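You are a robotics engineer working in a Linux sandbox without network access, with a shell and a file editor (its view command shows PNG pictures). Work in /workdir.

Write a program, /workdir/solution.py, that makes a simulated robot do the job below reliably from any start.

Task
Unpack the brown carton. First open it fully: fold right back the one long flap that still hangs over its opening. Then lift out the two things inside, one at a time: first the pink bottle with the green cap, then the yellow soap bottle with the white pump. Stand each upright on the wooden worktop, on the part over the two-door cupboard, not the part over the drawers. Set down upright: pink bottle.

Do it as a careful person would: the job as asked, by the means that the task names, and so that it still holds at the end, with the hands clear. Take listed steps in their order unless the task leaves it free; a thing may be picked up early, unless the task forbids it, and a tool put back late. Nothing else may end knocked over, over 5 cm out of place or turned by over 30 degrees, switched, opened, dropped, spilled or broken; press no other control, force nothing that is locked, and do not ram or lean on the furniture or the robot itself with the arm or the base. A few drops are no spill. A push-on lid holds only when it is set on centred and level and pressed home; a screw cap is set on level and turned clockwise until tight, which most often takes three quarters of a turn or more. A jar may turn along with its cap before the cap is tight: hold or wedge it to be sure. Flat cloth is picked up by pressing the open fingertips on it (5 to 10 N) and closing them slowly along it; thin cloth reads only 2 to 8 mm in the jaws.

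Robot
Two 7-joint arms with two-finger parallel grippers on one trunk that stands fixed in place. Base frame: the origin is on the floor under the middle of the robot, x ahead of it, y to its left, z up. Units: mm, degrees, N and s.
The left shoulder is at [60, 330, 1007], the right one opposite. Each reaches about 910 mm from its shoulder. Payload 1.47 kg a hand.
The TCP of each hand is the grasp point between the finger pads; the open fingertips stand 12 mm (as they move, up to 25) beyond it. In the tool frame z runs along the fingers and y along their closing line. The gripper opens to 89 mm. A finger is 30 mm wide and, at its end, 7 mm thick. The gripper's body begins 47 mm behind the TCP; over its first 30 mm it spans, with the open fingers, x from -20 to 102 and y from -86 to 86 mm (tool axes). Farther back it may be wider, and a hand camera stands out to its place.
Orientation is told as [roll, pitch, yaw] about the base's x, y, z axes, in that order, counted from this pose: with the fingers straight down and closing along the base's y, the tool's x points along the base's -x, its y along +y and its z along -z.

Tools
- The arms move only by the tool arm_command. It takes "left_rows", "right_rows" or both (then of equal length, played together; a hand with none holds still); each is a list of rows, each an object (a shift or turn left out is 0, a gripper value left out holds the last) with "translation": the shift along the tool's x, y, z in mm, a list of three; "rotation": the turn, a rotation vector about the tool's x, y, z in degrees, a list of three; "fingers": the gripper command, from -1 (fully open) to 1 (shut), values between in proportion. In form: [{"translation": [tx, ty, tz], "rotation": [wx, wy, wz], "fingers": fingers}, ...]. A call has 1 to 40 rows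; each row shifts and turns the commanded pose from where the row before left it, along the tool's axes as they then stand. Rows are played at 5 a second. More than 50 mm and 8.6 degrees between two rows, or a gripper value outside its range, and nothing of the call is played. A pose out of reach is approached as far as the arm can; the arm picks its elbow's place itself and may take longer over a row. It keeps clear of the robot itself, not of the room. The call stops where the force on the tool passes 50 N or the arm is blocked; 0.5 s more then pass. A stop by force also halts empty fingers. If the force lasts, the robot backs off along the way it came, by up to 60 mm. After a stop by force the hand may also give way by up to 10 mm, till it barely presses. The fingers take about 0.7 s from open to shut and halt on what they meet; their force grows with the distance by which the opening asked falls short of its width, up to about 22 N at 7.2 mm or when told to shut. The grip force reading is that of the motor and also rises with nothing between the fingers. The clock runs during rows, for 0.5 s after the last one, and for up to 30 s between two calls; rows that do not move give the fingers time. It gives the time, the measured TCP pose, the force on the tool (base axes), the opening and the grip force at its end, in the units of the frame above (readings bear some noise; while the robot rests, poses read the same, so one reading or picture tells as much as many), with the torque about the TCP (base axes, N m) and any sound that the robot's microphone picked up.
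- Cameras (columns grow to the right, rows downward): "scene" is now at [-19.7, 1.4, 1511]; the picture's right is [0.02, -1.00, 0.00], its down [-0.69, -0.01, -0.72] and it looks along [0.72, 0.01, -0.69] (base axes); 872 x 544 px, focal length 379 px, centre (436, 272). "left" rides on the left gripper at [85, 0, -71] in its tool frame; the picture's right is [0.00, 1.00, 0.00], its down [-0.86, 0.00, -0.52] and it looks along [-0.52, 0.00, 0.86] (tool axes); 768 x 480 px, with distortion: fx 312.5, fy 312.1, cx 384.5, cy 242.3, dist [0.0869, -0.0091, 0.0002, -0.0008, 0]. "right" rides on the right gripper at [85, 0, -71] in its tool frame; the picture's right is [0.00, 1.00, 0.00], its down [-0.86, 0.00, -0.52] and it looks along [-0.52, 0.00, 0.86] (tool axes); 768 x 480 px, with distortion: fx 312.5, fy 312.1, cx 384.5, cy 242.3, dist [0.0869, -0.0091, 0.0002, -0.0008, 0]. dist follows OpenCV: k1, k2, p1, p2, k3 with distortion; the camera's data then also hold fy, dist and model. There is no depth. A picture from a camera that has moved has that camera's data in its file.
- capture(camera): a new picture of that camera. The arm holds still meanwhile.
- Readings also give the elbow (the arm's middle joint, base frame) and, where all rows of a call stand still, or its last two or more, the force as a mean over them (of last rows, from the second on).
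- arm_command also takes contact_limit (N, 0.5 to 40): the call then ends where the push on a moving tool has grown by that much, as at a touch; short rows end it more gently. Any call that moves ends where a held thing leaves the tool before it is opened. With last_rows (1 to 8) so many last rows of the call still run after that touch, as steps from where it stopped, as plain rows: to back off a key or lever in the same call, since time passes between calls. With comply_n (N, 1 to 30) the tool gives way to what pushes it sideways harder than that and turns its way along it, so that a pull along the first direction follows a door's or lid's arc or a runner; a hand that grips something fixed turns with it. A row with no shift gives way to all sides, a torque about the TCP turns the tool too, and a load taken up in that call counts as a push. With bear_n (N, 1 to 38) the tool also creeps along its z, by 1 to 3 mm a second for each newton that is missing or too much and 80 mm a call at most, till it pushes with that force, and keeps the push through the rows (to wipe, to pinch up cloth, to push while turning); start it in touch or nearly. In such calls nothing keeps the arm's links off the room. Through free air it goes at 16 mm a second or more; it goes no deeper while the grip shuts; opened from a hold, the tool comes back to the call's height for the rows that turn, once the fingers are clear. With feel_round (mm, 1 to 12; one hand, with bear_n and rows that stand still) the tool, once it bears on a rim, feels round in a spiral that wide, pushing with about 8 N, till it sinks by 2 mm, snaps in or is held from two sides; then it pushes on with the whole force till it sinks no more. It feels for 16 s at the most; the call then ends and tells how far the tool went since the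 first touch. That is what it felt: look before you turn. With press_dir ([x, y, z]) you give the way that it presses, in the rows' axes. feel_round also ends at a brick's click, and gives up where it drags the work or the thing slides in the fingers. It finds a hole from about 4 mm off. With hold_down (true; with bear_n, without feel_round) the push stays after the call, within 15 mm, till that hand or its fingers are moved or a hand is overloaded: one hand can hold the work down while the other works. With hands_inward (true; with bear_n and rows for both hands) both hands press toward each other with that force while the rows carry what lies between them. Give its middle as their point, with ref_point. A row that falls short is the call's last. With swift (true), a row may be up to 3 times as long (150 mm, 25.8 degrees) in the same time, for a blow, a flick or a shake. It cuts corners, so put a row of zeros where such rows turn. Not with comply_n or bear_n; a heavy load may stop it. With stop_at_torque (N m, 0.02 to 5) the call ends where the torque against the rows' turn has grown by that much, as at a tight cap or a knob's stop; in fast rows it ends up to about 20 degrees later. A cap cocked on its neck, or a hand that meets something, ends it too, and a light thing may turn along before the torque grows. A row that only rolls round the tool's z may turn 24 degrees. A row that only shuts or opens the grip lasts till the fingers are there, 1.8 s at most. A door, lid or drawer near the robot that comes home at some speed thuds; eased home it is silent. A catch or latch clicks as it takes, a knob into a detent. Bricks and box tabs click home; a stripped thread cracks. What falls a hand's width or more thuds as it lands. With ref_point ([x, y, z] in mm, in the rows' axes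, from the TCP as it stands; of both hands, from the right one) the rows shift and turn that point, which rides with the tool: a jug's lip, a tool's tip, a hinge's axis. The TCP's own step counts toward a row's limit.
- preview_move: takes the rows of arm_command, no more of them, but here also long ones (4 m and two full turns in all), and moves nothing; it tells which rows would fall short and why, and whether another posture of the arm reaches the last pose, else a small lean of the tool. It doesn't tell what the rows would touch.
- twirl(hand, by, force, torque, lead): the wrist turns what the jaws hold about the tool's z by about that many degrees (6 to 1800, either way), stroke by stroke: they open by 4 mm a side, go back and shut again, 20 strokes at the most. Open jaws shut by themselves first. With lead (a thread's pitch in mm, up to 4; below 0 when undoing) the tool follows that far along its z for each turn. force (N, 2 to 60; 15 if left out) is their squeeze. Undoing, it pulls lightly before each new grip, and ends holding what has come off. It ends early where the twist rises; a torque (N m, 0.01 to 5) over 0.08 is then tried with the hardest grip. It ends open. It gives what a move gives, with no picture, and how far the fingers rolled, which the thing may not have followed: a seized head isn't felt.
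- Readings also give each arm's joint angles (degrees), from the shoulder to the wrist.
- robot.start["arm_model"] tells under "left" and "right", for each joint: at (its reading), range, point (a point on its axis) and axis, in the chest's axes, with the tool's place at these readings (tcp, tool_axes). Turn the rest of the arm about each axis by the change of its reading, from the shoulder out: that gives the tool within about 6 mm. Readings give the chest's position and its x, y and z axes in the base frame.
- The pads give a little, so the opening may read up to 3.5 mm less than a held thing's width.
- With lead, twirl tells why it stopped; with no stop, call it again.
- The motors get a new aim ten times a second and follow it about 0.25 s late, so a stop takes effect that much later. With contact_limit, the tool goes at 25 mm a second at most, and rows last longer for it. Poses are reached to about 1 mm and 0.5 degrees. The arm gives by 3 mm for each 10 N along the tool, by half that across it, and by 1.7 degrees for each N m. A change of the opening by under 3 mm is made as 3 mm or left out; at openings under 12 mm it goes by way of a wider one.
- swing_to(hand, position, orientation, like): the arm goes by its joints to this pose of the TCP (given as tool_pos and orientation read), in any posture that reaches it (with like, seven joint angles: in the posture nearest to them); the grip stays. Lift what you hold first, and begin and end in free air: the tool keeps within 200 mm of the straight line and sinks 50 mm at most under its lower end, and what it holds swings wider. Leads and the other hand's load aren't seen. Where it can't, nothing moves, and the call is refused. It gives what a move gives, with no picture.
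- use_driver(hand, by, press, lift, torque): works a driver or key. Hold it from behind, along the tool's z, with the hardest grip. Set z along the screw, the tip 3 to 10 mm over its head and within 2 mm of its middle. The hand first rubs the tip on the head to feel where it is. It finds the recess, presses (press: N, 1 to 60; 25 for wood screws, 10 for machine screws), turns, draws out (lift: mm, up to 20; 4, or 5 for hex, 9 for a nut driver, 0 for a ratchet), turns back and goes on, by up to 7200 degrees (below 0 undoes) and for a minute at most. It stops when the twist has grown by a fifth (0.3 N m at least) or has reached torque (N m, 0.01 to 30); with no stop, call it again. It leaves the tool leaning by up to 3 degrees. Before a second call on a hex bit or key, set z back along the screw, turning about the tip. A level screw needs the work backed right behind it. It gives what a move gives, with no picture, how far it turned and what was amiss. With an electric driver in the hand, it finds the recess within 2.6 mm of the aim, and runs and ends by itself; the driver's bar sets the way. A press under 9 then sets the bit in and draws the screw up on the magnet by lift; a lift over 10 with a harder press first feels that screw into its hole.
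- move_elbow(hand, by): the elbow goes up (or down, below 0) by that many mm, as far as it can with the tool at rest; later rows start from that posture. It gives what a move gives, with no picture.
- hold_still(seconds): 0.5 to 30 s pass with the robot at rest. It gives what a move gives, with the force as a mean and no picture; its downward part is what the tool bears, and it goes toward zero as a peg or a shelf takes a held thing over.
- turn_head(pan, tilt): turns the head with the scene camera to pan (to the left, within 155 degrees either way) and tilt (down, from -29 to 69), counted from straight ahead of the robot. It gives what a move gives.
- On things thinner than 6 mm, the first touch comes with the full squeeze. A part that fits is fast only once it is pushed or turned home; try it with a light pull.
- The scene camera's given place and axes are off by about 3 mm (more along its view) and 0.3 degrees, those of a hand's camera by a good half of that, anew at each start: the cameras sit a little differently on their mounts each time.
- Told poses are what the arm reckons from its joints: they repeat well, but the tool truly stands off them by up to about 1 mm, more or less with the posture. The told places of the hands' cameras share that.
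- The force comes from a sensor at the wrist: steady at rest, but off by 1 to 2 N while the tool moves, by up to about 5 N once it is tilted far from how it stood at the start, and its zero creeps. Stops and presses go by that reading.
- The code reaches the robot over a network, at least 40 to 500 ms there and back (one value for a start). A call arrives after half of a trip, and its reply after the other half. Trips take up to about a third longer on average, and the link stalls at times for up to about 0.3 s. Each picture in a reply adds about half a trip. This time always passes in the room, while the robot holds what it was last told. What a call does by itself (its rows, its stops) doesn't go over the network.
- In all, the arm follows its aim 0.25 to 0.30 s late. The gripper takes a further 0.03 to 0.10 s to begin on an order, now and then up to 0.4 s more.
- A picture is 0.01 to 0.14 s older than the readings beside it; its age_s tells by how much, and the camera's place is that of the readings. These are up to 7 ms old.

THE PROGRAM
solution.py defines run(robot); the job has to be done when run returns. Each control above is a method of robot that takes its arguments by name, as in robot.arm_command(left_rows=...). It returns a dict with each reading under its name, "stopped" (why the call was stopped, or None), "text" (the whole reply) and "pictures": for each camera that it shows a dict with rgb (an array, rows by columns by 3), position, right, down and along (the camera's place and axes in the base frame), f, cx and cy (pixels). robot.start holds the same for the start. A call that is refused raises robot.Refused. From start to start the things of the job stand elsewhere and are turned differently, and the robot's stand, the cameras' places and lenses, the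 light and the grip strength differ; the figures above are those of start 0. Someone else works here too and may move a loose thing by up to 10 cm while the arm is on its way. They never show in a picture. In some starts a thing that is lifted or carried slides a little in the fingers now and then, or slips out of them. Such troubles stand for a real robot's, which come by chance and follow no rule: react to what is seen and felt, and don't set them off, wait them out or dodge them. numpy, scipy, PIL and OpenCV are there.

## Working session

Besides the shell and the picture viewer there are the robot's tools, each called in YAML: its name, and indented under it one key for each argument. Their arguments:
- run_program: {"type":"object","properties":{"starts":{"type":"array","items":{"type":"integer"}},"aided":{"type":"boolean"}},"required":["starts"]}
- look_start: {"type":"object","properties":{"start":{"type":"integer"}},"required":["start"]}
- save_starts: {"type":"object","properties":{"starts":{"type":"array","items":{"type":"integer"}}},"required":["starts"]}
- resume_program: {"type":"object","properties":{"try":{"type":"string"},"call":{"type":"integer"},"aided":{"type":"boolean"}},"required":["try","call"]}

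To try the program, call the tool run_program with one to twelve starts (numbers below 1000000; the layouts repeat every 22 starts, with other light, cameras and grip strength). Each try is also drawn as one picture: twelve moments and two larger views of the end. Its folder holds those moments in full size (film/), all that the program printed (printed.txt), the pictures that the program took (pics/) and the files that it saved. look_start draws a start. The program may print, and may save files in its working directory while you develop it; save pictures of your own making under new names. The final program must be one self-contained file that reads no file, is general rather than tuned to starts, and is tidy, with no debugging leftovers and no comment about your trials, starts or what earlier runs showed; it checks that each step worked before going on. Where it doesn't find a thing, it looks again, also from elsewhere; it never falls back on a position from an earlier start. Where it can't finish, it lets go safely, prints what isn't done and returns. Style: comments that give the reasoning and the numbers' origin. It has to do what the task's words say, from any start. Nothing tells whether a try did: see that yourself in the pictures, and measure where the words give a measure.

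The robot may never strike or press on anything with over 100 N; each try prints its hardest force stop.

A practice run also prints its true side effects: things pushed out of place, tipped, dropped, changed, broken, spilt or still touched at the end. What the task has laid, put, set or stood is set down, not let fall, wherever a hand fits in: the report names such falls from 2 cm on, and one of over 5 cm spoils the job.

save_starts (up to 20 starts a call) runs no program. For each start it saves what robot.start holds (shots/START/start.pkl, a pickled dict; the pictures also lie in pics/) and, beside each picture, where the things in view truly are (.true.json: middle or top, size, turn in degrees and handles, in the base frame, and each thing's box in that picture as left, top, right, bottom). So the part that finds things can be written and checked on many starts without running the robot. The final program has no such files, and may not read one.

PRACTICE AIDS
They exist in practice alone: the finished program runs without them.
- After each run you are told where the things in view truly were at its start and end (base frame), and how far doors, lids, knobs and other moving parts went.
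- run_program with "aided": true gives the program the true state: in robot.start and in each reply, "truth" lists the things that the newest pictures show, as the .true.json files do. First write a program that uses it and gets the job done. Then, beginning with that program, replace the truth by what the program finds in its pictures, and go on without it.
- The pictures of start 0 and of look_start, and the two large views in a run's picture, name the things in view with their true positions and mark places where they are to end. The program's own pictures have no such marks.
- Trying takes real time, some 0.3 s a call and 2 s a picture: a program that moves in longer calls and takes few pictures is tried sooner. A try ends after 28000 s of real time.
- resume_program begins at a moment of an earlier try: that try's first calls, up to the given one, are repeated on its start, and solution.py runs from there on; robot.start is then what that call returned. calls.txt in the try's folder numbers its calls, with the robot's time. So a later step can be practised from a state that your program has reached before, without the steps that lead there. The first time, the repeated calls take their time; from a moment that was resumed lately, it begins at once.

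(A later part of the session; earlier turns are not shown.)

View /workdir/runs/017_start129/film.png

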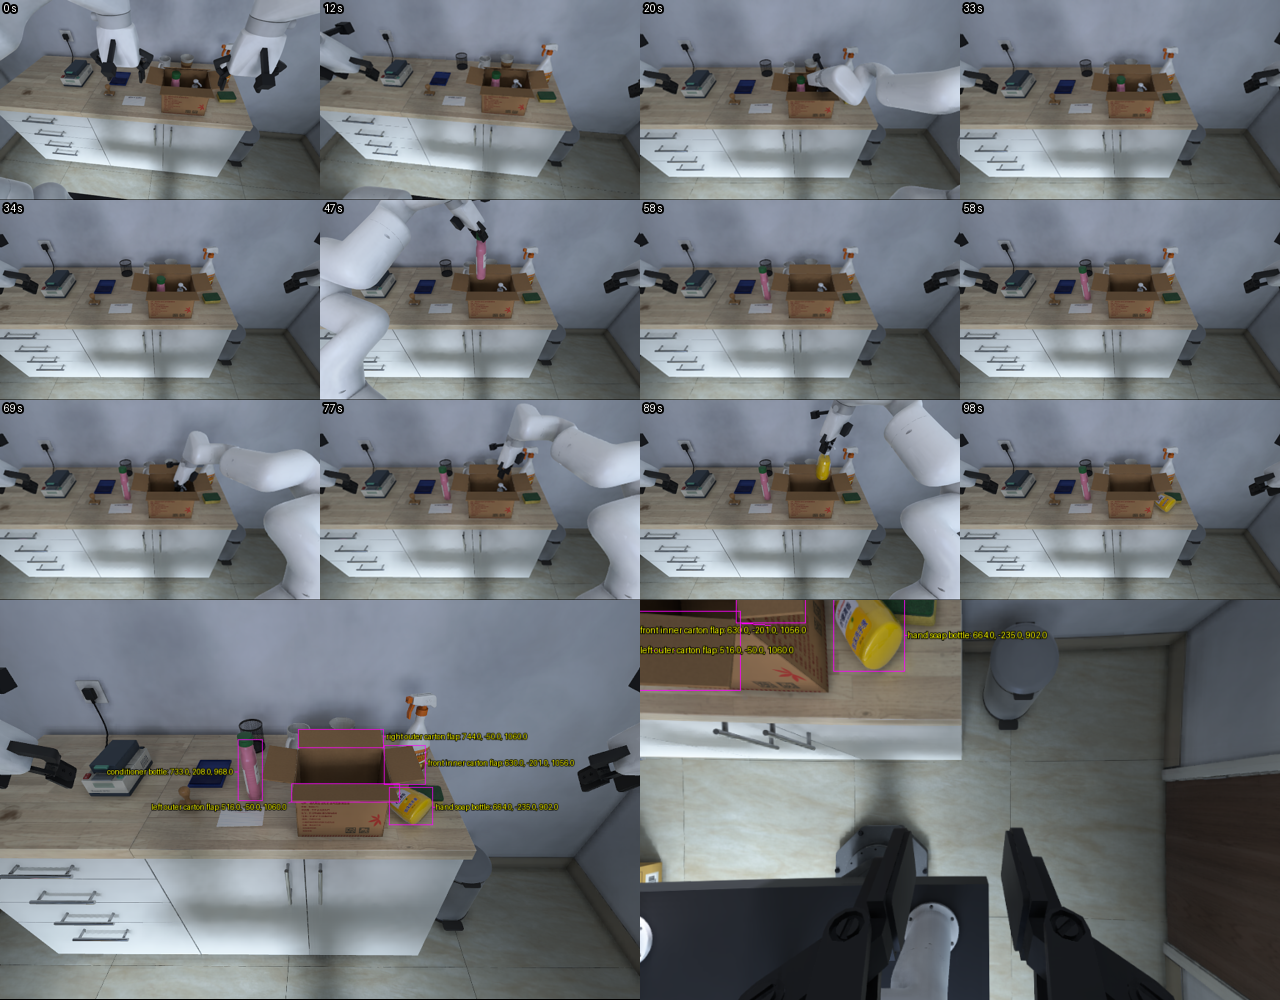

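```bash
cd /workdir && wc -l src/*.py && cat dev/build.sh && cat src/a_head.py src/b_view.py
```

```text
  241 src/a_head.py
  162 src/b_view.py
  229 src/c_find.py
  236 src/d_arm.py
  371 src/e_job.py
 1239 total
#!/bin/bash
cd /workdir; python - "$@" <<'P'
import glob,sys
parts=[open(f).read().strip('\n') for f in sorted(glob.glob('src/[a-e]_*.py'))]
s='\n\n\n'.join(parts)+'\n'
for f in sys.argv[1:]: s+=open(f'dev/{f}.py').read()
open('solution.py','w').write(s);compile(s,'solution.py','exec');print(len(s.split('\n')),'lines')
P
"""Open the carton, lift out its two bottles and stand them on the worktop over the cupboard.

The head camera gives the overview (carton, worktop, free places), the hand cameras the last
millimetres. Things are found by fitting the outline of a simple solid model to a colour mask.
Lengths are in mm and angles in degrees, in the base frame unless a comment says otherwise.
"""
from dataclasses import dataclass, replace

import cv2
import numpy as np
from scipy.optimize import minimize
from scipy.spatial.transform import Rotation

UP = np.array([0.0, 0.0, 1.0])
SIDE = {"left": 1.0, "right": -1.0}
USUAL_WORKTOP = 870.0      # only where the search begins: the carton's foot gives the height


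class GiveUp(Exception):
    """A step can't be finished safely."""


# ---------------------------------------------------------------------------------------------
# Geometry
# ---------------------------------------------------------------------------------------------

def unit(v):
    return v / max(np.linalg.norm(v), 1e-9)


def wrap(angle):
    return (angle + 180.0) % 360.0 - 180.0


def bearing(v):
    return np.degrees(np.arctan2(v[1], v[0]))


def turn(axis, angle):
    return Rotation.from_rotvec(np.asarray(axis, float) * np.radians(angle)).as_matrix()


def tool_axes(heading, tilt):
    """Fingers tilted from straight down toward a heading, closing level, the camera on top."""
    return turn(UP, heading) @ turn([0, -1, 0], tilt) @ np.diag([1.0, -1.0, -1.0])


def box(xs, ys, zs):
    return np.array([[x, y, z] for x in xs for y in ys for z in zs], float)


def ring(half_x, half_y, z):
    a = np.linspace(0, 2 * np.pi, 24, endpoint=False)
    return np.column_stack([half_x * np.cos(a), half_y * np.sin(a), np.full(a.size, float(z))])


def drum(*sections):
    """A convex solid through level ellipses, each (half x, half y, height)."""
    return np.vstack([ring(*section) for section in sections])


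def box_distance(points, middle, half, axes=np.eye(3)):
    d = np.abs((points - middle) @ axes) - half
    return np.linalg.norm(np.maximum(d, 0), axis=1) + np.minimum(d.max(axis=1), 0)


# ---------------------------------------------------------------------------------------------
# Models of the hand, the carton and the bottles: lists of convex solids, given by their corners
# ---------------------------------------------------------------------------------------------

def finger_solids(opening):
    """Both fingers with their links, in the tool frame, as measured from the side.

    The links swing outward and the tips draw back as the jaws open.
    """
    stations = [0, 32, 48, 89]
    tip = np.interp(opening, stations, [24, 25, 24, 12])
    knuckle = np.interp(opening, stations, [50, 64.5, 71, 86])
    knuckle_z = np.interp(opening, stations, [-38, -42, -47, -66])
    h = opening / 2
    pad = [(h, tip), (h + 7, tip), (h + 12.5, tip - 10), (h + 12.5, tip - 40), (h, tip - 40)]
    link = [(h, tip - 40), (h + 12.5, tip - 40), (knuckle, knuckle_z), (48, knuckle_z - 25),
            (h / 2 + 3, -47)]
    return [np.array([[x, side * y, z] for y, z in profile for x in (-half, half)])
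            for side in (-1, 1) for profile, half in ((pad, 15), (link, 11))]


def hand_points(opening):
    """Points 4 mm apart on the edges and diagonals of the whole hand, for clearance checks."""
    body = np.vstack([box((-22, 22), (-46, 46), [-47]), box((-38, 38), (-48, 48), [-180])])
    camera = box((72, 105), (-20, 20), (-100, -64))
    housing = box((-62, -30), (-20, 20), (-120, -82))
    points = []
    for solid in finger_solids(opening) + [body, camera, housing]:
        for i, a in enumerate(solid):
            for b in solid[:i]:
                points.append(np.linspace(a, b, int(np.linalg.norm(a - b) / 4) + 2))
    return np.unique(np.round(np.vstack(points) / 2) * 2, axis=0)


@dataclass
class Carton:
    """The carton's pose. Its own x runs across it toward the hanging flap, its y along it."""
    x: float
    y: float
    z: float                # of its foot, so also of the worktop
    yaw: float
    flap: float             # the hanging flap: 0 is shut, OPEN is folded right back

    HALF_X, HALF_Y, RIM = 76.5, 114.0, 182.0     # outer size 153 x 228 x 182
    FLAP, OPEN = 76.0, 170.0                     # a flap is half the carton's width long
    FLOOR = 5.0                                  # the bottom flaps, on which the bottles stand
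    TOP = 198.0                                  # the tips of the open flaps

    @property
    def foot(self):
        return np.array([self.x, self.y, self.z])

    @property
    def axes(self):
        return turn(UP, self.yaw)

    def to_base(self, points):
        return np.asarray(points, float) @ self.axes.T + self.foot

    def to_own(self, points):
        return (points - self.foot) @ self.axes

    def flaps(self):
        """Each flap as (middle of its hinge, its direction, the hinge's direction, half width)."""
        found = []
        for out, reach, half, z, angle in (
                ((1, 0, 0), self.HALF_X, self.HALF_Y, self.RIM + 2, self.flap),
                ((-1, 0, 0), self.HALF_X, self.HALF_Y, self.RIM + 2, self.OPEN),
                ((0, 1, 0), self.HALF_Y, self.HALF_X - 2, self.RIM - 2, self.OPEN),
                ((0, -1, 0), self.HALF_Y, self.HALF_X - 2, self.RIM - 2, self.OPEN)):
            out, a = np.array(out, float), np.radians(angle)
            found.append((out * reach + z * UP, np.sin(a) * UP - np.cos(a) * out,
                          np.array([-out[1], out[0], 0.0]), half))
        return found

    def solids(self):
        parts = [box((-self.HALF_X, self.HALF_X), (-self.HALF_Y, self.HALF_Y), (0, self.RIM))]
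        for hinge, along, across, half in self.flaps():
            parts.append([hinge + r * along + s * across
                          for r in (0, self.FLAP) for s in (-half, half)])
        return [self.to_base(part) for part in parts]

    def distance(self, points):
        """Distance of points from the walls and flaps, all of 3 mm board."""
        own = self.to_own(points)
        folded = np.column_stack([np.abs(own[:, :2]), own[:, 2]])
        mid = self.RIM / 2
        found = [box_distance(folded, [self.HALF_X - 1.5, 0, mid], [1.5, self.HALF_Y, mid + 1]),
                 box_distance(folded, [0, self.HALF_Y - 1.5, mid], [self.HALF_X, 1.5, mid])]
        for hinge, along, across, half in self.flaps():
            axes = np.column_stack([along, across, np.cross(along, across)])
            found.append(box_distance(own, hinge + along * self.FLAP / 2,
                                      [self.FLAP / 2, half, 1.5], axes))
        return np.min(found, axis=0)

    def contains(self, point):
        x, y, _ = self.to_own(point)
        return abs(x) < self.HALF_X and abs(y) < self.HALF_Y


@dataclass
class Kind:
    """A bottle in its own frame: origin under its middle, x along the wide side of its body."""
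    name: str
    height: float
    top_colour: str
    top: list               # solids of the cap or pump
    body_colour: str
    body: list
    half_length: float      # of its foot
    half_width: float


def _nozzle():
    """The pump's spout: 8 mm thick, 45 long, drooping at its end, 215 degrees from the x axis."""
    ball = drum((2.5, 2.5, -3), (3.8, 3.8, 0), (2.5, 2.5, 3))
    root, bend, end = NOZZLE
    return [np.vstack([ball + root, ball + bend]), np.vstack([ball + bend, ball + end])]


NOZZLE = np.array([[0, 0, 163], [34, 0, 163], [41.5, 0, 157]]) @ turn(UP, 215).T

PINK = Kind(
    name="pink bottle", height=205.0, half_length=38.0, half_width=22.0,
    top_colour="green",
    top=[drum((20, 20, 176), (20, 20, 205)), box((-6, 6), (-24.5, -19), (194, 199))],
    body_colour="pink",
    body=[drum((36, 20, 0), (38, 22, 6), (38, 22, 130), (30, 21, 155), (19, 19, 176))])

SOAP = Kind(
    name="soap bottle", height=168.0, half_length=46.0, half_width=31.0,
    top_colour="white",
    top=[drum((15, 15, 119), (15, 15, 136)), drum((5, 5, 136), (5, 5, 158)),
         drum((12, 12, 158), (12, 12, 166), (10, 10, 168))] + _nozzle(),
    body_colour="yellow",
    body=[drum((42, 27, 2), (44, 29, 10), (43, 28, 60), (36, 25, 92))])


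@dataclass
class Bottle:
    """Where a bottle is: the middle of its foot and its axes."""
    kind: Kind
    foot: np.ndarray
    axes: np.ndarray

    def to_base(self, points):
        return np.asarray(points, float) @ self.axes.T + self.foot

    @property
    def top(self):
        return [self.to_base(solid) for solid in self.kind.top]

    @property
    def body(self):
        return [self.to_base(solid) for solid in self.kind.body]

    @property
    def yaw(self):
        return bearing(self.axes[:, 0])

    @property
    def tilt(self):
        return np.degrees(np.arccos(np.clip(self.axes[2, 2], -1, 1)))


def slid(bottle, slide, swing, height, closing):
    """A bottle, pinched at that height, after it has slid down and swung about the closing line.

    Between two flat pads it can do little else.
    """
    pinch, swung = bottle.to_base(height * UP), turn(closing, swing)
    return Bottle(bottle.kind, pinch + swung @ (bottle.to_base(-slide * UP) - pinch),
                  swung @ bottle.axes)


# ---------------------------------------------------------------------------------------------
# Pictures
# ---------------------------------------------------------------------------------------------

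# Log colour ratios don't change with brightness, and a colour cast only shifts them. With the
# cast taken out, "warm" (red over blue) is about 0 on white, 0.27 on the wood and 0.65 on the
# board; "green" (green over the mean of the two others) is near 0 on all three.
WOOD_WARM, WOOD_GREEN = 0.27, 0.04


def ramp(value, low, high):
    """A soft threshold: 0 at low, 1 at high; either may be the greater."""
    return np.clip((value - low) / (high - low), 0, 1)


class View:
    """One picture, without lens distortion, with its camera and its colour measures."""

    def __init__(self, picture, cast=None):
        rgb = np.asarray(picture["rgb"])
        self.origin = np.array(picture["position"], float)
        self.axes = np.column_stack([picture[k] for k in ("right", "down", "along")]).astype(float)
        self.focal = np.array([picture["f"], picture.get("fy", picture["f"])], float)
        self.centre = np.array([picture["cx"], picture["cy"]], float)
        self.valid = np.ones(rgb.shape[:2], np.float32)
        if picture.get("dist") is not None:
            k = np.array([[self.focal[0], 0, self.centre[0]], [0, self.focal[1], self.centre[1]],
                          [0, 0, 1]])
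            dist = np.array(picture["dist"], float)
            rgb = cv2.undistort(rgb, k, dist)
            self.valid = cv2.erode(cv2.undistort(self.valid, k, dist), np.ones((5, 5)))
        # The blur and the 3 grey levels added keep grain in dark parts from counting as colour.
        log = np.log(cv2.GaussianBlur(rgb.astype(np.float32), (0, 0), 0.8) + 3)
        self.light = log.mean(axis=2)
        self.warm = log[..., 0] - log[..., 2]
        self.green = log[..., 1] - (log[..., 0] + log[..., 2]) / 2
        self.cast = self._cast() if cast is None else cast
        self.warm -= self.cast[0]
        self.green -= self.cast[1]

    def _cast(self):
        """The camera's colour cast, from the commonest colour at worktop height: the wood."""
        points = grid(np.arange(520, 1000, 5.0), np.arange(-400, 700, 5.0), USUAL_WORKTOP)
        seen = self.sample(self.valid, points) > 0.99
        warm, green = self.sample(self.warm, points)[seen], self.sample(self.green, points)[seen]
        levels = np.arange(0.0, 0.5, 0.01)
        level = levels[np.argmax([np.sum(np.abs(warm - x) < 0.05) for x in levels])]
        wood = np.abs(warm - level) < 0.08
        if wood.sum() < 200:
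            return 0.0, 0.0
        return float(np.median(warm[wood])) - WOOD_WARM, float(np.median(green[wood])) - WOOD_GREEN

    def project(self, points):
        p = (np.asarray(points, float) - self.origin) @ self.axes
        pixels = p[..., :2] / np.maximum(p[..., 2:], 5.0) * self.focal + self.centre
        return np.clip(pixels, -5000, 5000)

    def on_level(self, pixel, z):
        """The point at height z that is seen at this pixel."""
        ray = self.axes @ np.append((np.asarray(pixel) - self.centre) / self.focal, 1.0)
        return self.origin + ray * (z - self.origin[2]) / min(ray[2], -1e-3)

    def sample(self, layer, points):
        """A layer of the picture at a two-dimensional array of points; 0 outside the picture."""
        pixels = self.project(points).astype(np.float32)
        return cv2.remap(layer, pixels[..., 0], pixels[..., 1], cv2.INTER_LINEAR)

    def draw(self, solids, window=None, behind=()):
        """How far the solids show in each pixel (0 to 255), standing behind some others."""
        left, top, right, bottom = window or (0, 0, *self.valid.shape[::-1])
        canvas = np.zeros((bottom - top, right - left), np.uint8)
        for group, value in ((solids, 255), (behind, 0)):
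            for solid in group:
                corners = np.round((self.project(solid) - (left, top)) * 16).astype(np.int32)
                cv2.fillConvexPoly(canvas, cv2.convexHull(corners), value, cv2.LINE_AA, 4)
        return canvas

    def window(self, solids, margin):
        pixels = self.project(np.vstack(solids))
        size = np.array(self.valid.shape[::-1])
        low = np.clip(pixels.min(axis=0) - margin, 0, size - 2).astype(int)
        high = np.clip(pixels.max(axis=0) + margin, low + 2, size).astype(int)
        return (*low.tolist(), *high.tolist())

    def hide(self, solids, margin=3):
        """Pixels on these solids tell nothing about what lies behind them."""
        hidden = cv2.dilate(self.draw(solids), np.ones((2 * margin + 1,) * 2, np.uint8))
        self.valid = self.valid * (hidden == 0)

    def mask(self, colour):
        """How surely each pixel has that colour, from 0 to 1."""
        warm, green = self.warm, self.green
        if colour == "board":
            return ramp(warm, 0.40, 0.54) * ramp(green, 0.32, 0.22)
        if colour == "wood":
            return (ramp(np.abs(warm - WOOD_WARM - 0.03), 0.19, 0.13)
                    * ramp(np.abs(green - WOOD_GREEN), 0.12, 0.07))
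        if colour == "green":
            return ramp(green - 0.5 * np.maximum(warm, 0), 0.18, 0.38)
        if colour == "pink":
            return ramp(green, -0.07, -0.17) * ramp(warm, 0.65, 0.5) * ramp(warm, -0.15, 0.0)
        if colour == "yellow":
            return ramp(warm, 0.7, 1.0) * ramp(green, 0.22, 0.36)
        # White: colourless and, unlike the black fingers, not far darker than the board.
        board = self.light[(self.mask("board") > 0.5) & (self.valid > 0)]
        level = np.percentile(board, 80) if board.size else np.median(self.light)
        return (ramp(warm, 0.30, 0.10) * ramp(np.abs(green), 0.2, 0.12)
                * ramp(self.light, level - 0.8, level - 0.3))

    def blobs(self, mask, least=30):
        """(area, middle pixel) of the patches in a mask, the largest first."""
        binary = (mask * self.valid > 0.5).astype(np.uint8)
        binary = cv2.morphologyEx(binary, cv2.MORPH_OPEN, np.ones((3, 3), np.uint8))
        _, _, stats, middles = cv2.connectedComponentsWithStats(binary)
        found = [(s[cv2.CC_STAT_AREA], m) for s, m in zip(stats[1:], middles[1:])]
        return sorted((f for f in found if f[0] >= least), key=lambda f: -f[0])


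def grid(xs, ys, z):
    """Points of a level grid, rows by x and columns by y."""
    x, y = np.meshgrid(xs, ys, indexing="ij")
    return np.dstack([x, y, np.full(x.shape, float(z))])


class Match:
    """Scores solids against a colour mask inside a window of one picture."""

    def __init__(self, view, mask, solids, margin):
        self.view, self.window = view, view.window(solids, margin)
        left, top, right, bottom = self.window
        self.valid = view.valid[top:bottom, left:right]
        # Outlines are drawn most of a pixel too wide, which would push every fit farther away.
        cross = cv2.getStructuringElement(cv2.MORPH_CROSS, (3, 3))
        self.mask = cv2.dilate(mask[top:bottom, left:right], cross) * self.valid
        self.votes = ((2 * self.mask - self.valid) / 255).astype(np.float32).ravel()
        self.area = max(float((view.draw(solids, self.window) / 255 * self.valid).sum()), 50.0)

    def score(self, solids, behind=()):
        """Covered pixels of the colour less those of other colours, as a share of the area."""
        cover = self.view.draw(solids, self.window, behind).ravel().astype(np.float32)
        return float(cover @ self.votes) / self.area

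    def quality(self, solids, behind=()):
        """Overlap over union of model and mask, counted up to 8 pixels round the model."""
        cover = self.view.draw(solids, self.window, behind)
        near = cv2.dilate(cover, np.ones((17, 17), np.uint8)) > 0
        cover = cover / 255 * self.valid
        union = np.maximum(cover, self.mask * near).sum()
        return float(np.minimum(cover, self.mask).sum() / max(union, 50.0))


def climb(score, start, steps, rounds=2):
    """Maximise a score. Restarts with smaller steps keep the simplex from stalling on pixels."""
    best, steps = np.array(start, float), np.array(steps, float)
    simplex = np.vstack([np.zeros(best.size), np.eye(best.size)])
    for _ in range(rounds):
        result = minimize(lambda u: -score(best + u * steps), simplex[0], method="Nelder-Mead",
                          options=dict(initial_simplex=simplex, xatol=0.03, fatol=1.0, maxfev=300))
        best, steps = best + result.x * steps, -steps / 3
    return best
```

```bash
cd /workdir && cat src/c_find.py src/d_arm.py
```

```text
# ---------------------------------------------------------------------------------------------
# Finding the carton and the bottles
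# ---------------------------------------------------------------------------------------------

# Overlap over union below which a fit isn't believed. A true carton, cap or pump gives over 0.9.
# A body gives about 0.8, as labels and highlights lack its colour.
GOOD_CARTON, GOOD_TOP, GOOD_BODY = 0.8, 0.72, 0.66


def carton_quality(view, carton):
    """How well the carton's outline fits, from 0 to 1. Its dark opening isn't counted."""
    opening = carton.to_base(box((-carton.HALF_X, carton.HALF_X), (-carton.HALF_Y, carton.HALF_Y),
                                 [carton.RIM]))
    mask = np.maximum(view.mask("board"), view.draw([opening]) / np.float32(255))
    return Match(view, mask, carton.solids(), 10).quality(carton.solids())


def fit_carton(views, guess, steps):
    """Refine a carton. steps maps the fields that may change to the size of their likely error."""
    matches = [Match(view, view.mask("board"), guess.solids(), 70) for view in views]

    def changed(values):
        return replace(guess, **dict(zip(steps, values)))

    def score(values):
        solids = changed(values).solids()
        return sum(match.score(solids) for match in matches)

    return changed(climb(score, [getattr(guess, k) for k in steps], list(steps.values()), 3))


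def fit_flap(views, carton):
    """Measure the flap's angle. From one side two angles look alike, so it takes two pictures."""
    matches = [Match(view, view.mask("board"), carton.solids(), 70) for view in views]
    tried = [replace(carton, flap=angle) for angle in range(24, 181, 3)]
    return max(tried, key=lambda c: sum(match.score(c.solids()) for match in matches))


def find_carton(view, like):
    """The carton in one picture, with height and flap like the given one's; None if not seen."""
    best, best_quality = None, GOOD_CARTON
    for _, pixel in view.blobs(view.mask("board"), least=800)[:3]:
        x, y, _ = view.on_level(pixel, like.z + 0.7 * like.RIM)
        if not 300 < x < 1200 or abs(y) > 800:
            continue
        for yaw in (0, -25, 25):
            carton = fit_carton([view], replace(like, x=x, y=y, yaw=yaw), dict(x=30, y=30, yaw=10))
            quality = carton_quality(view, carton)
            if quality > best_quality:
                best, best_quality = carton, quality
            if best_quality > 0.9:
                return best
    return best


def fit_top(views, guess, any_yaw=False):
    """Refine a standing bottle's place and turn on its cap or pump; gives (bottle, quality)."""
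    kind = guess.kind
    tops = [Match(view, view.mask(kind.top_colour), guess.top, 40) for view in views]

    def changed(values):
        x, y, yaw = values
        return Bottle(kind, guess.foot + (x, y, 0), turn(UP, yaw) @ guess.axes)

    def score(values):
        top = changed(values).top
        return sum(match.score(top) for match in tops)

    best = climb(score, [0, 0, 0], [4, 4, 6])
    if any_yaw:
        # A tab or a spout draws the fit only from nearby, so try the whole circle. The tab is
        # tiny, so the oval body has a say too.
        body = Match(views[0], views[0].mask(kind.body_colour), changed(best).body, 40)
        circle = [(best[0], best[1], yaw) for yaw in range(-180, 180, 6)]
        best = max(circle, key=lambda v: score(v) + body.score(changed(v).body, changed(v).top))
        best = climb(score, best, [3, 3, 4])
    bottle = changed(best)
    return bottle, min(match.quality(bottle.top) for match in tops)


def find_bottle(view, kind, carton):
    """The bottle of this kind that stands in the carton; None if it isn't seen."""
    floor = carton.z + carton.FLOOR
    best, best_quality = None, GOOD_TOP
    for _, pixel in view.blobs(view.mask(kind.top_colour)):
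        crown = view.on_level(pixel, floor + kind.height - 8)     # a patch's middle lies lower
        if carton.contains(crown):
            guess = Bottle(kind, np.array([crown[0], crown[1], floor]), carton.axes)
            bottle, quality = fit_top([view], guess, any_yaw=True)
            if quality > best_quality:
                best, best_quality = bottle, quality
    return best


def fit_held(view, as_taken, height, closing):
    """How a held bottle has slid and swung since it was taken; gives (slide, swing, quality)."""
    match = Match(view, view.mask(as_taken.kind.body_colour), as_taken.body, 40)

    def score(values):
        bottle = slid(as_taken, *values, height, closing)
        return match.score(bottle.body, bottle.top)

    start = max(([s, a] for s in (0, 15, 30) for a in range(-24, 25, 4)), key=score)
    slide, swing = climb(score, start, [6, 2])
    bottle = slid(as_taken, slide, swing, height, closing)
    return slide, swing, match.quality(bottle.body, bottle.top)


def fit_sunk(view, expected):
    """How far a top lies under its expected place, by its size in the holding hand's picture."""
    match = Match(view, view.mask(expected.kind.top_colour), expected.top, 40)

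    def score(shift):
        return match.score(replace(expected, foot=expected.to_base(shift)).top)

    return -climb(score, [0, 0, -10], [1.5, 1.5, 8], 3)[2]


def stands(view, expected):
    """Does the bottle's body show upright at about this place?"""
    match = Match(view, view.mask(expected.kind.body_colour), expected.body, 60)

    def shifted(values):
        bottle = replace(expected, foot=expected.foot + (*values, 0))
        return bottle.body, bottle.top

    best = climb(lambda values: match.score(*shifted(values)), [0, 0], [10, 10])
    return np.linalg.norm(best) < 30 and match.quality(*shifted(best)) > 0.5


# ---------------------------------------------------------------------------------------------
# The worktop
# ---------------------------------------------------------------------------------------------

SLAB, OVERHANG = 42.0, 20.0        # the worktop's thickness, and its lip beyond the doors


def front_edge(view, z):
    """The worktop's front edge as the line x = offset + slope * y; None if it isn't seen.

    What shows best is the slab's lower edge, where the white fronts turn into wood.
    """
    wood, xs = view.mask("wood"), np.arange(300, 800, 2.0)
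    found = []
    for slope in np.arange(-0.2, 0.21, 0.01):
        points = grid(xs, np.arange(-450, 650, 10.0), z - SLAB)
        points[..., 0] += slope * points[..., 1]
        share = view.sample(wood, points).mean(axis=1)
        rise = share[6:] - share[:-6]
        found.append((rise.max(), xs[3 + rise.argmax()], slope))
    rise, offset, slope = max(found)
    return (offset, slope) if rise > 0.3 else None


def cupboard_span(view, z, edge):
    """The two ends (y) of the two-door cupboard; None if it isn't seen.

    Its middle lies between two upright handles close together, which drawers don't have. The next
    gap that runs down the whole front is where it ends, and its other door is as wide.
    """
    ys, depths = np.arange(-800, 900, 3.0), np.arange(80, 600, 6.0)
    y, depth = np.meshgrid(ys, depths)
    light = view.sample(view.light, np.dstack([edge[0] + OVERHANG + edge[1] * y, y, z - depth]))
    lines = cv2.morphologyEx(light, cv2.MORPH_BLACKHAT, np.ones((1, 9), np.uint8))
    lines = cv2.dilate(lines, np.ones((1, 3), np.uint8))
    gaps = np.percentile(lines, 30, axis=0)
    handles = np.percentile(lines[depths < 250], 30, axis=0) - np.median(lines[depths > 350], axis=0)
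    apart = ys[None, :] - ys[:, None]
    pairs = np.minimum(handles[None, :], handles[:, None]) * ((apart > 50) & (apart < 160))
    first, second = np.unravel_index(pairs.argmax(), pairs.shape)
    middle = (ys[first] + ys[second]) / 2
    gaps = gaps * (np.abs(np.abs(ys - middle) - 425) < 175)       # a door is 250 to 600 wide
    if pairs.max() < 0.1 or gaps.max() < 0.03:
        return None
    half = abs(ys[gaps.argmax()] - middle)
    return middle - half, middle + half


class Worktop:
    """A map of the worktop over the cupboard: where the wood is bare, how high things may stand."""

    CELL, DEPTH = 4.0, 440.0       # the arms don't reach farther back than that

    def __init__(self, z, edge, span):
        self.z = z
        front = edge[0] + edge[1] * np.array(span)
        self.points = grid(np.arange(front.min() - 20, front.max() + self.DEPTH, self.CELL),
                           np.arange(span[0] - 20, span[1] + 20, self.CELL), z)
        x, y = self.points[..., 0], self.points[..., 1]
        # How far each cell lies from the front edge and the two ends.
        self.setback = np.min([x - edge[0] - edge[1] * y, y - span[0], span[1] - y], axis=0)
        self.inside = (self.setback > 0) & (x < x.max())
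        self.bare = np.zeros(x.shape, bool)
        self.height = np.zeros(x.shape, np.float32)

    def update(self, view, carton):
        """Take in a picture from the head; what is hidden in it stays as it was."""
        wood = cv2.medianBlur(view.mask("wood"), 5)
        seen = view.sample(view.valid, self.points) > 0.99
        self.bare[seen] = view.sample(wood, self.points)[seen] > 0.5
        # A thing ends below the first line of sight over it that meets wood or the carton.
        past = np.maximum(wood, view.draw(carton.solids()) / np.float32(255))
        standing, height = self.inside & ~self.bare, np.zeros_like(self.height)
        for level in range(10, 320, 10):
            height[standing] = level
            standing = standing & (view.sample(past, self.points + level * UP) < 0.5)
        self.height[seen] = height[seen]

    def block(self, point):
        """Note that something was felt here."""
        self.inside &= np.linalg.norm(self.points - point, axis=2) > 50

    def cells(self, points):
        index = np.round((points[..., :2] - self.points[0, 0, :2]) / self.CELL).astype(int)
        index = np.clip(index, 0, np.array(self.bare.shape) - 1)
        return index[..., 0], index[..., 1]

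    def room(self, carton):
        """Each cell's distance from the nearest thing, edge or overhanging flap."""
        free = (self.bare & self.inside).astype(np.uint8)
        for solid in carton.solids():
            rows, columns = self.cells(solid)
            cv2.fillConvexPoly(free, cv2.convexHull(np.int32(np.column_stack([columns, rows]))), 0)
        return cv2.distanceTransform(free, cv2.DIST_L2, cv2.DIST_MASK_PRECISE) * self.CELL

    def headroom(self, points):
        """How far the lowest of these points stays over the things within 12 mm of it."""
        height = cv2.dilate(self.height, np.ones((7, 7), np.uint8))
        return float(np.min(points[:, 2] - self.z - height[self.cells(points)]))
# ---------------------------------------------------------------------------------------------
# The arms
# ---------------------------------------------------------------------------------------------

FULL_OPENING = 88.7
# From the arm model: the wrist's middle lies 247 behind the TCP and 76 off the tool's axis, and
# the outstretched arm holds it 649 from the shoulder. 636 leaves the elbow a little bent.
WRIST_BACK, WRIST_ASIDE, STRETCH = 246.7, 76.0, 636.0


class Arm:
    """One arm. A pose is (position of the TCP, matrix with the tool's axes as columns)."""

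    def __init__(self, robot, readings, name):
        self.robot, self.readings, self.name = robot, readings, name
        self.shoulder = np.array(readings["chest position"]) + (60, 330 * SIDE[name], 0)

    @property
    def position(self):
        return np.array(self.readings[self.name + "_tool_pos"], float)

    @property
    def axes(self):
        told = Rotation.from_euler("xyz", self.readings[self.name + "_orientation"], degrees=True)
        return told.as_matrix() @ np.diag([-1.0, 1.0, -1.0])

    @property
    def opening(self):
        return self.readings[self.name + "_opening"]

    def fingers(self):
        return [solid @ self.axes.T + self.position for solid in finger_solids(self.opening)]

    def solids(self):
        """The whole arm, generously, as it hides things from the head."""
        ball = drum((0.6, 0.6, -0.85), (1, 1, -0.3), (1, 1, 0.3), (0.6, 0.6, 0.85))
        joints = [self.shoulder + 90 * ball, self.readings[self.name + "_elbow"] + 90 * ball,
                  self.position - WRIST_BACK * self.axes[:, 2] + 115 * ball,
                  self.position + self.axes @ (20, 0, -90) + 95 * ball]
        return [np.vstack(link) for link in zip(joints, joints[1:])] + self.fingers()

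    def reaches(self, position, axes):
        span = position - WRIST_BACK * axes[:, 2] - self.shoulder
        along = span @ axes[:, 2]
        return np.hypot(along, np.linalg.norm(span - along * axes[:, 2]) - WRIST_ASIDE) < STRETCH

    def at_ease(self, point, heading):
        """The wrist has room as long as the fingers point roughly away from the shoulder."""
        return abs(wrap(heading - bearing(point - self.shoulder))) < 65

    def play(self, rows, **options):
        """Play any number of rows; tells why the arm stopped early, or None."""
        for first in range(0, len(rows), 40):
            self.readings.update(self.robot.arm_command(
                **{self.name + "_rows": rows[first:first + 40]}, **options))
            if self.readings["stopped"]:
                break
        return self.readings["stopped"]

    def move(self, poses, step=40.0, opening=None, **options):
        """Go straight from pose to pose, by up to step mm and 8 degrees a row."""
        here, axes = self.position, self.axes
        rows = []
        for there, new_axes in poses:
            spin = Rotation.from_matrix(axes.T @ new_axes).as_rotvec(degrees=True)
            count = int(max(np.linalg.norm(there - here) / step, np.linalg.norm(spin) / 8)) + 1
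            for _ in range(count):
                rows.append({"translation": ((there - here) @ axes / count).tolist(),
                             "rotation": (spin / count).tolist()})
                axes = axes @ turn(spin, 1 / count)
            here = there
        if opening is not None:
            rows[0]["fingers"] = 1 - 2 * opening / FULL_OPENING
        return self.play(rows, **options)

    def travel(self, poses, **options):
        """A move through free air, which has to arrive."""
        stopped = self.move(poses, **options)
        if stopped or np.linalg.norm(self.position - poses[-1][0]) > 15:
            raise GiveUp(f"the {self.name} hand didn't get there: {stopped or 'out of reach'}")

    def set_opening(self, opening):
        self.play([{"fingers": 1 - 2 * opening / FULL_OPENING}] * 2)

    def back_off(self, distance, **options):
        """Draw the fingers back the way they point."""
        return self.move([(self.position - distance * self.axes[:, 2], self.axes)], 20, **options)

    def resting_place(self):
        """Ahead of the shoulder, over everything on the worktop and out of the head's view."""
        return self.shoulder + (270, 70 * SIDE[self.name], 243)

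    def get_ready(self):
        """Roll the camera to the far side, where it stays on top as the fingers tilt forward."""
        self.travel([(self.resting_place(), self.axes)])
        # The last joint has room for the half turn only this way round.
        roll = -SIDE[self.name] * (180 + SIDE[self.name] * wrap(180 - bearing(self.axes[:, 0])))
        self.play([{"rotation": [0, 0, roll / 9]}] * 9)
        self.rest()

    def rest(self):
        place = self.resting_place()
        risen = self.position + np.clip(place[2] - 60 - self.position[2], 0, None) * UP
        first = [(risen, self.axes)] if self.reaches(risen, self.axes) else []
        self.travel(first + [(place, tool_axes(0, 30))])


# ---------------------------------------------------------------------------------------------
# Planning: how to take hold of a bottle, how to carry it and where to stand it
# ---------------------------------------------------------------------------------------------

@dataclass
class Grip:
    """How a kind of bottle is taken. Only its top is in reach of the fingers in the carton."""
    kind: Kind
    hand: str               # the one on the bottle's side of the carton
    headings: tuple         # of the fingers, from the bottle's x axis, the best first
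    tilts: range            # of the fingers, from straight down, the best first
    height: float           # of the pinched point over the bottle's foot
    pinch: tuple            # where that point lies in the tool frame
    width: float            # of the part that is pinched
    opening: float          # on the way in


# The cap is pinched from the side, well away from the tab that flips its lid.
PINK_GRIP = Grip(PINK, "left", headings=(-52, -62, -75, 55, 70, 128, 118, 105, -125, -110),
                 tilts=range(35, 61, 3), height=187, pinch=(2, 0, 17), width=40, opening=70)
# The collar is pinched, not the head, which is the pump; the spout lies between the fingers. They
# open only a little, as their knuckles come close to the carton's wall.
SOAP_GRIP = Grip(SOAP, "right", headings=(50, 43, 35, 27, 20, 230, 215, 200),
                 tilts=range(12, 35, 2), height=129, pinch=(-6, 0, 18), width=30, opening=42)

STAND_OFF = 60.0            # the last look is taken this far back along the fingers
WIDER = 14.0                # outside the carton there's room to open that much more


def plan_grasp(arm, grip, bottle, carton):
    """The pose in which to shut the fingers: in reach, and with the hand clear of the board."""
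    hand = hand_points(grip.opening)
    pinch = bottle.to_base(grip.height * UP)
    options = []
    for rank, offset in enumerate(grip.headings):
        if not arm.at_ease(pinch, bottle.yaw + offset):
            continue
        for tilt in grip.tilts:
            axes = tool_axes(bottle.yaw + offset, tilt)
            way = [pinch - axes @ grip.pinch - back * axes[:, 2] for back in (0, 30, STAND_OFF)]
            if all(arm.reaches(position, axes) for position in way):
                gap = min(carton.distance(hand @ axes.T + position).min() for position in way)
                if gap > -2:        # the models are that much on the safe side
                    options.append((min(gap, 6) - 0.5 * rank - 0.1 * tilt, (way[0], axes)))
    if not options:
        raise GiveUp(f"there's no room for the fingers at the {grip.kind.name}")
    return max(options, key=lambda option: option[0])[1]


class Hold:
    """A bottle as it sits in a hand."""

    def __init__(self, arm, grip, bottle, pose):
        position, axes = pose
        self.arm, self.grip = arm, grip
        self.as_taken = Bottle(bottle.kind, (bottle.foot - position) @ axes, axes.T @ bottle.axes)
        self.slide = self.swing = 0.0
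        self.sunk_at_first = 0.0        # the hand camera's error, as measured before the lift

    @property
    def firm(self):
        """Is anything between the fingers? The thinnest part that they can catch is 24 wide."""
        return 18 < self.arm.opening < self.grip.width + 6

    def in_tool(self):
        return slid(self.as_taken, self.slide, self.swing, self.grip.height, np.array([0, 1, 0]))

    def in_base(self, bottle):
        arm = self.arm
        return Bottle(bottle.kind, arm.position + arm.axes @ bottle.foot, arm.axes @ bottle.axes)

    @property
    def bottle(self):
        return self.in_base(self.in_tool())

    def upright(self, foot, yaw, lean=np.eye(3)):
        """The tool's pose that has the bottle's foot there."""
        held = self.in_tool()
        axes = lean @ turn(UP, yaw) @ held.axes.T
        return foot - axes @ held.foot, axes

    def carried(self, foot, yaw):
        """As upright, but leaning toward the shoulder by the least that brings it into reach."""
        away = foot - self.arm.shoulder
        pivot = unit(np.cross(away, UP))
        for angle in np.arange(0, 30, 0.5):
            # Leaning lowers the foot's edge, which is made up for.
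            raised = foot + self.grip.kind.half_length * np.sin(np.radians(angle)) * UP
            pose = self.upright(raised, yaw, turn(pivot, angle))
            if self.arm.reaches(*pose):
                break
        return pose

    def way(self, start, end, yaws):
        """Poses 35 mm apart that take the foot along a straight line, turning it between yaws."""
        shares = np.linspace(0, 1, int(np.linalg.norm(end - start) / 35) + 2)[1:]
        return [self.carried(start + k * (end - start), yaws[0] + k * wrap(yaws[1] - yaws[0]))
                for k in shares]


def plan_place(hold, start, worktop, carton):
    """Where to stand the bottle, as (foot, yaw): on bare wood, with room all round it."""
    arm, grip, kind = hold.arm, hold.grip, hold.grip.kind
    room = worktop.room(carton)
    outline = ring(kind.half_length, kind.half_width, 0)
    options = []
    for point in worktop.points[::2, ::2][room[::2, ::2] > 30]:
        for aside in (0, 15, -15, 40, -40, 70, -70):
            # Best is the narrow side to the head, which then sees how the bottle hangs.
            for yaw in bearing(point) + aside + np.array([0, 180]):
                position, axes = hold.upright(point + 50 * UP, yaw)
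                if not (arm.at_ease(point, bearing(axes[:, 0])) and arm.reaches(position, axes)):
                    continue
                margin = room[worktop.cells(point + outline @ turn(UP, yaw).T)].min()
                if margin >= 8:
                    # Room counts most, up to 30 mm. In case the bottle should fall, the way is
                    # best short and the place a bottle's length back from the edge.
                    merit = (min(margin, 30) - 0.4 * abs(aside)
                             - 0.08 * np.linalg.norm((point - start)[:2])
                             + 0.1 * min(worktop.setback[worktop.cells(point)], kind.height))
                    options.append((merit, point, yaw))
    hand = hand_points(grip.opening + WIDER)
    for _, foot, yaw in sorted(options, key=lambda option: -option[0]):
        position, axes = hold.upright(foot, yaw)
        shifts = [0 * UP, 40 * UP, 80 * UP, -STAND_OFF * axes[:, 2]]
        swept = np.vstack([hand @ axes.T + position + shift for shift in shifts])
        if worktop.headroom(swept) > 10 and carton.distance(swept).min() > 10:
            return foot, yaw
    raise GiveUp(f"there's no free place in reach for the {kind.name}")
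```

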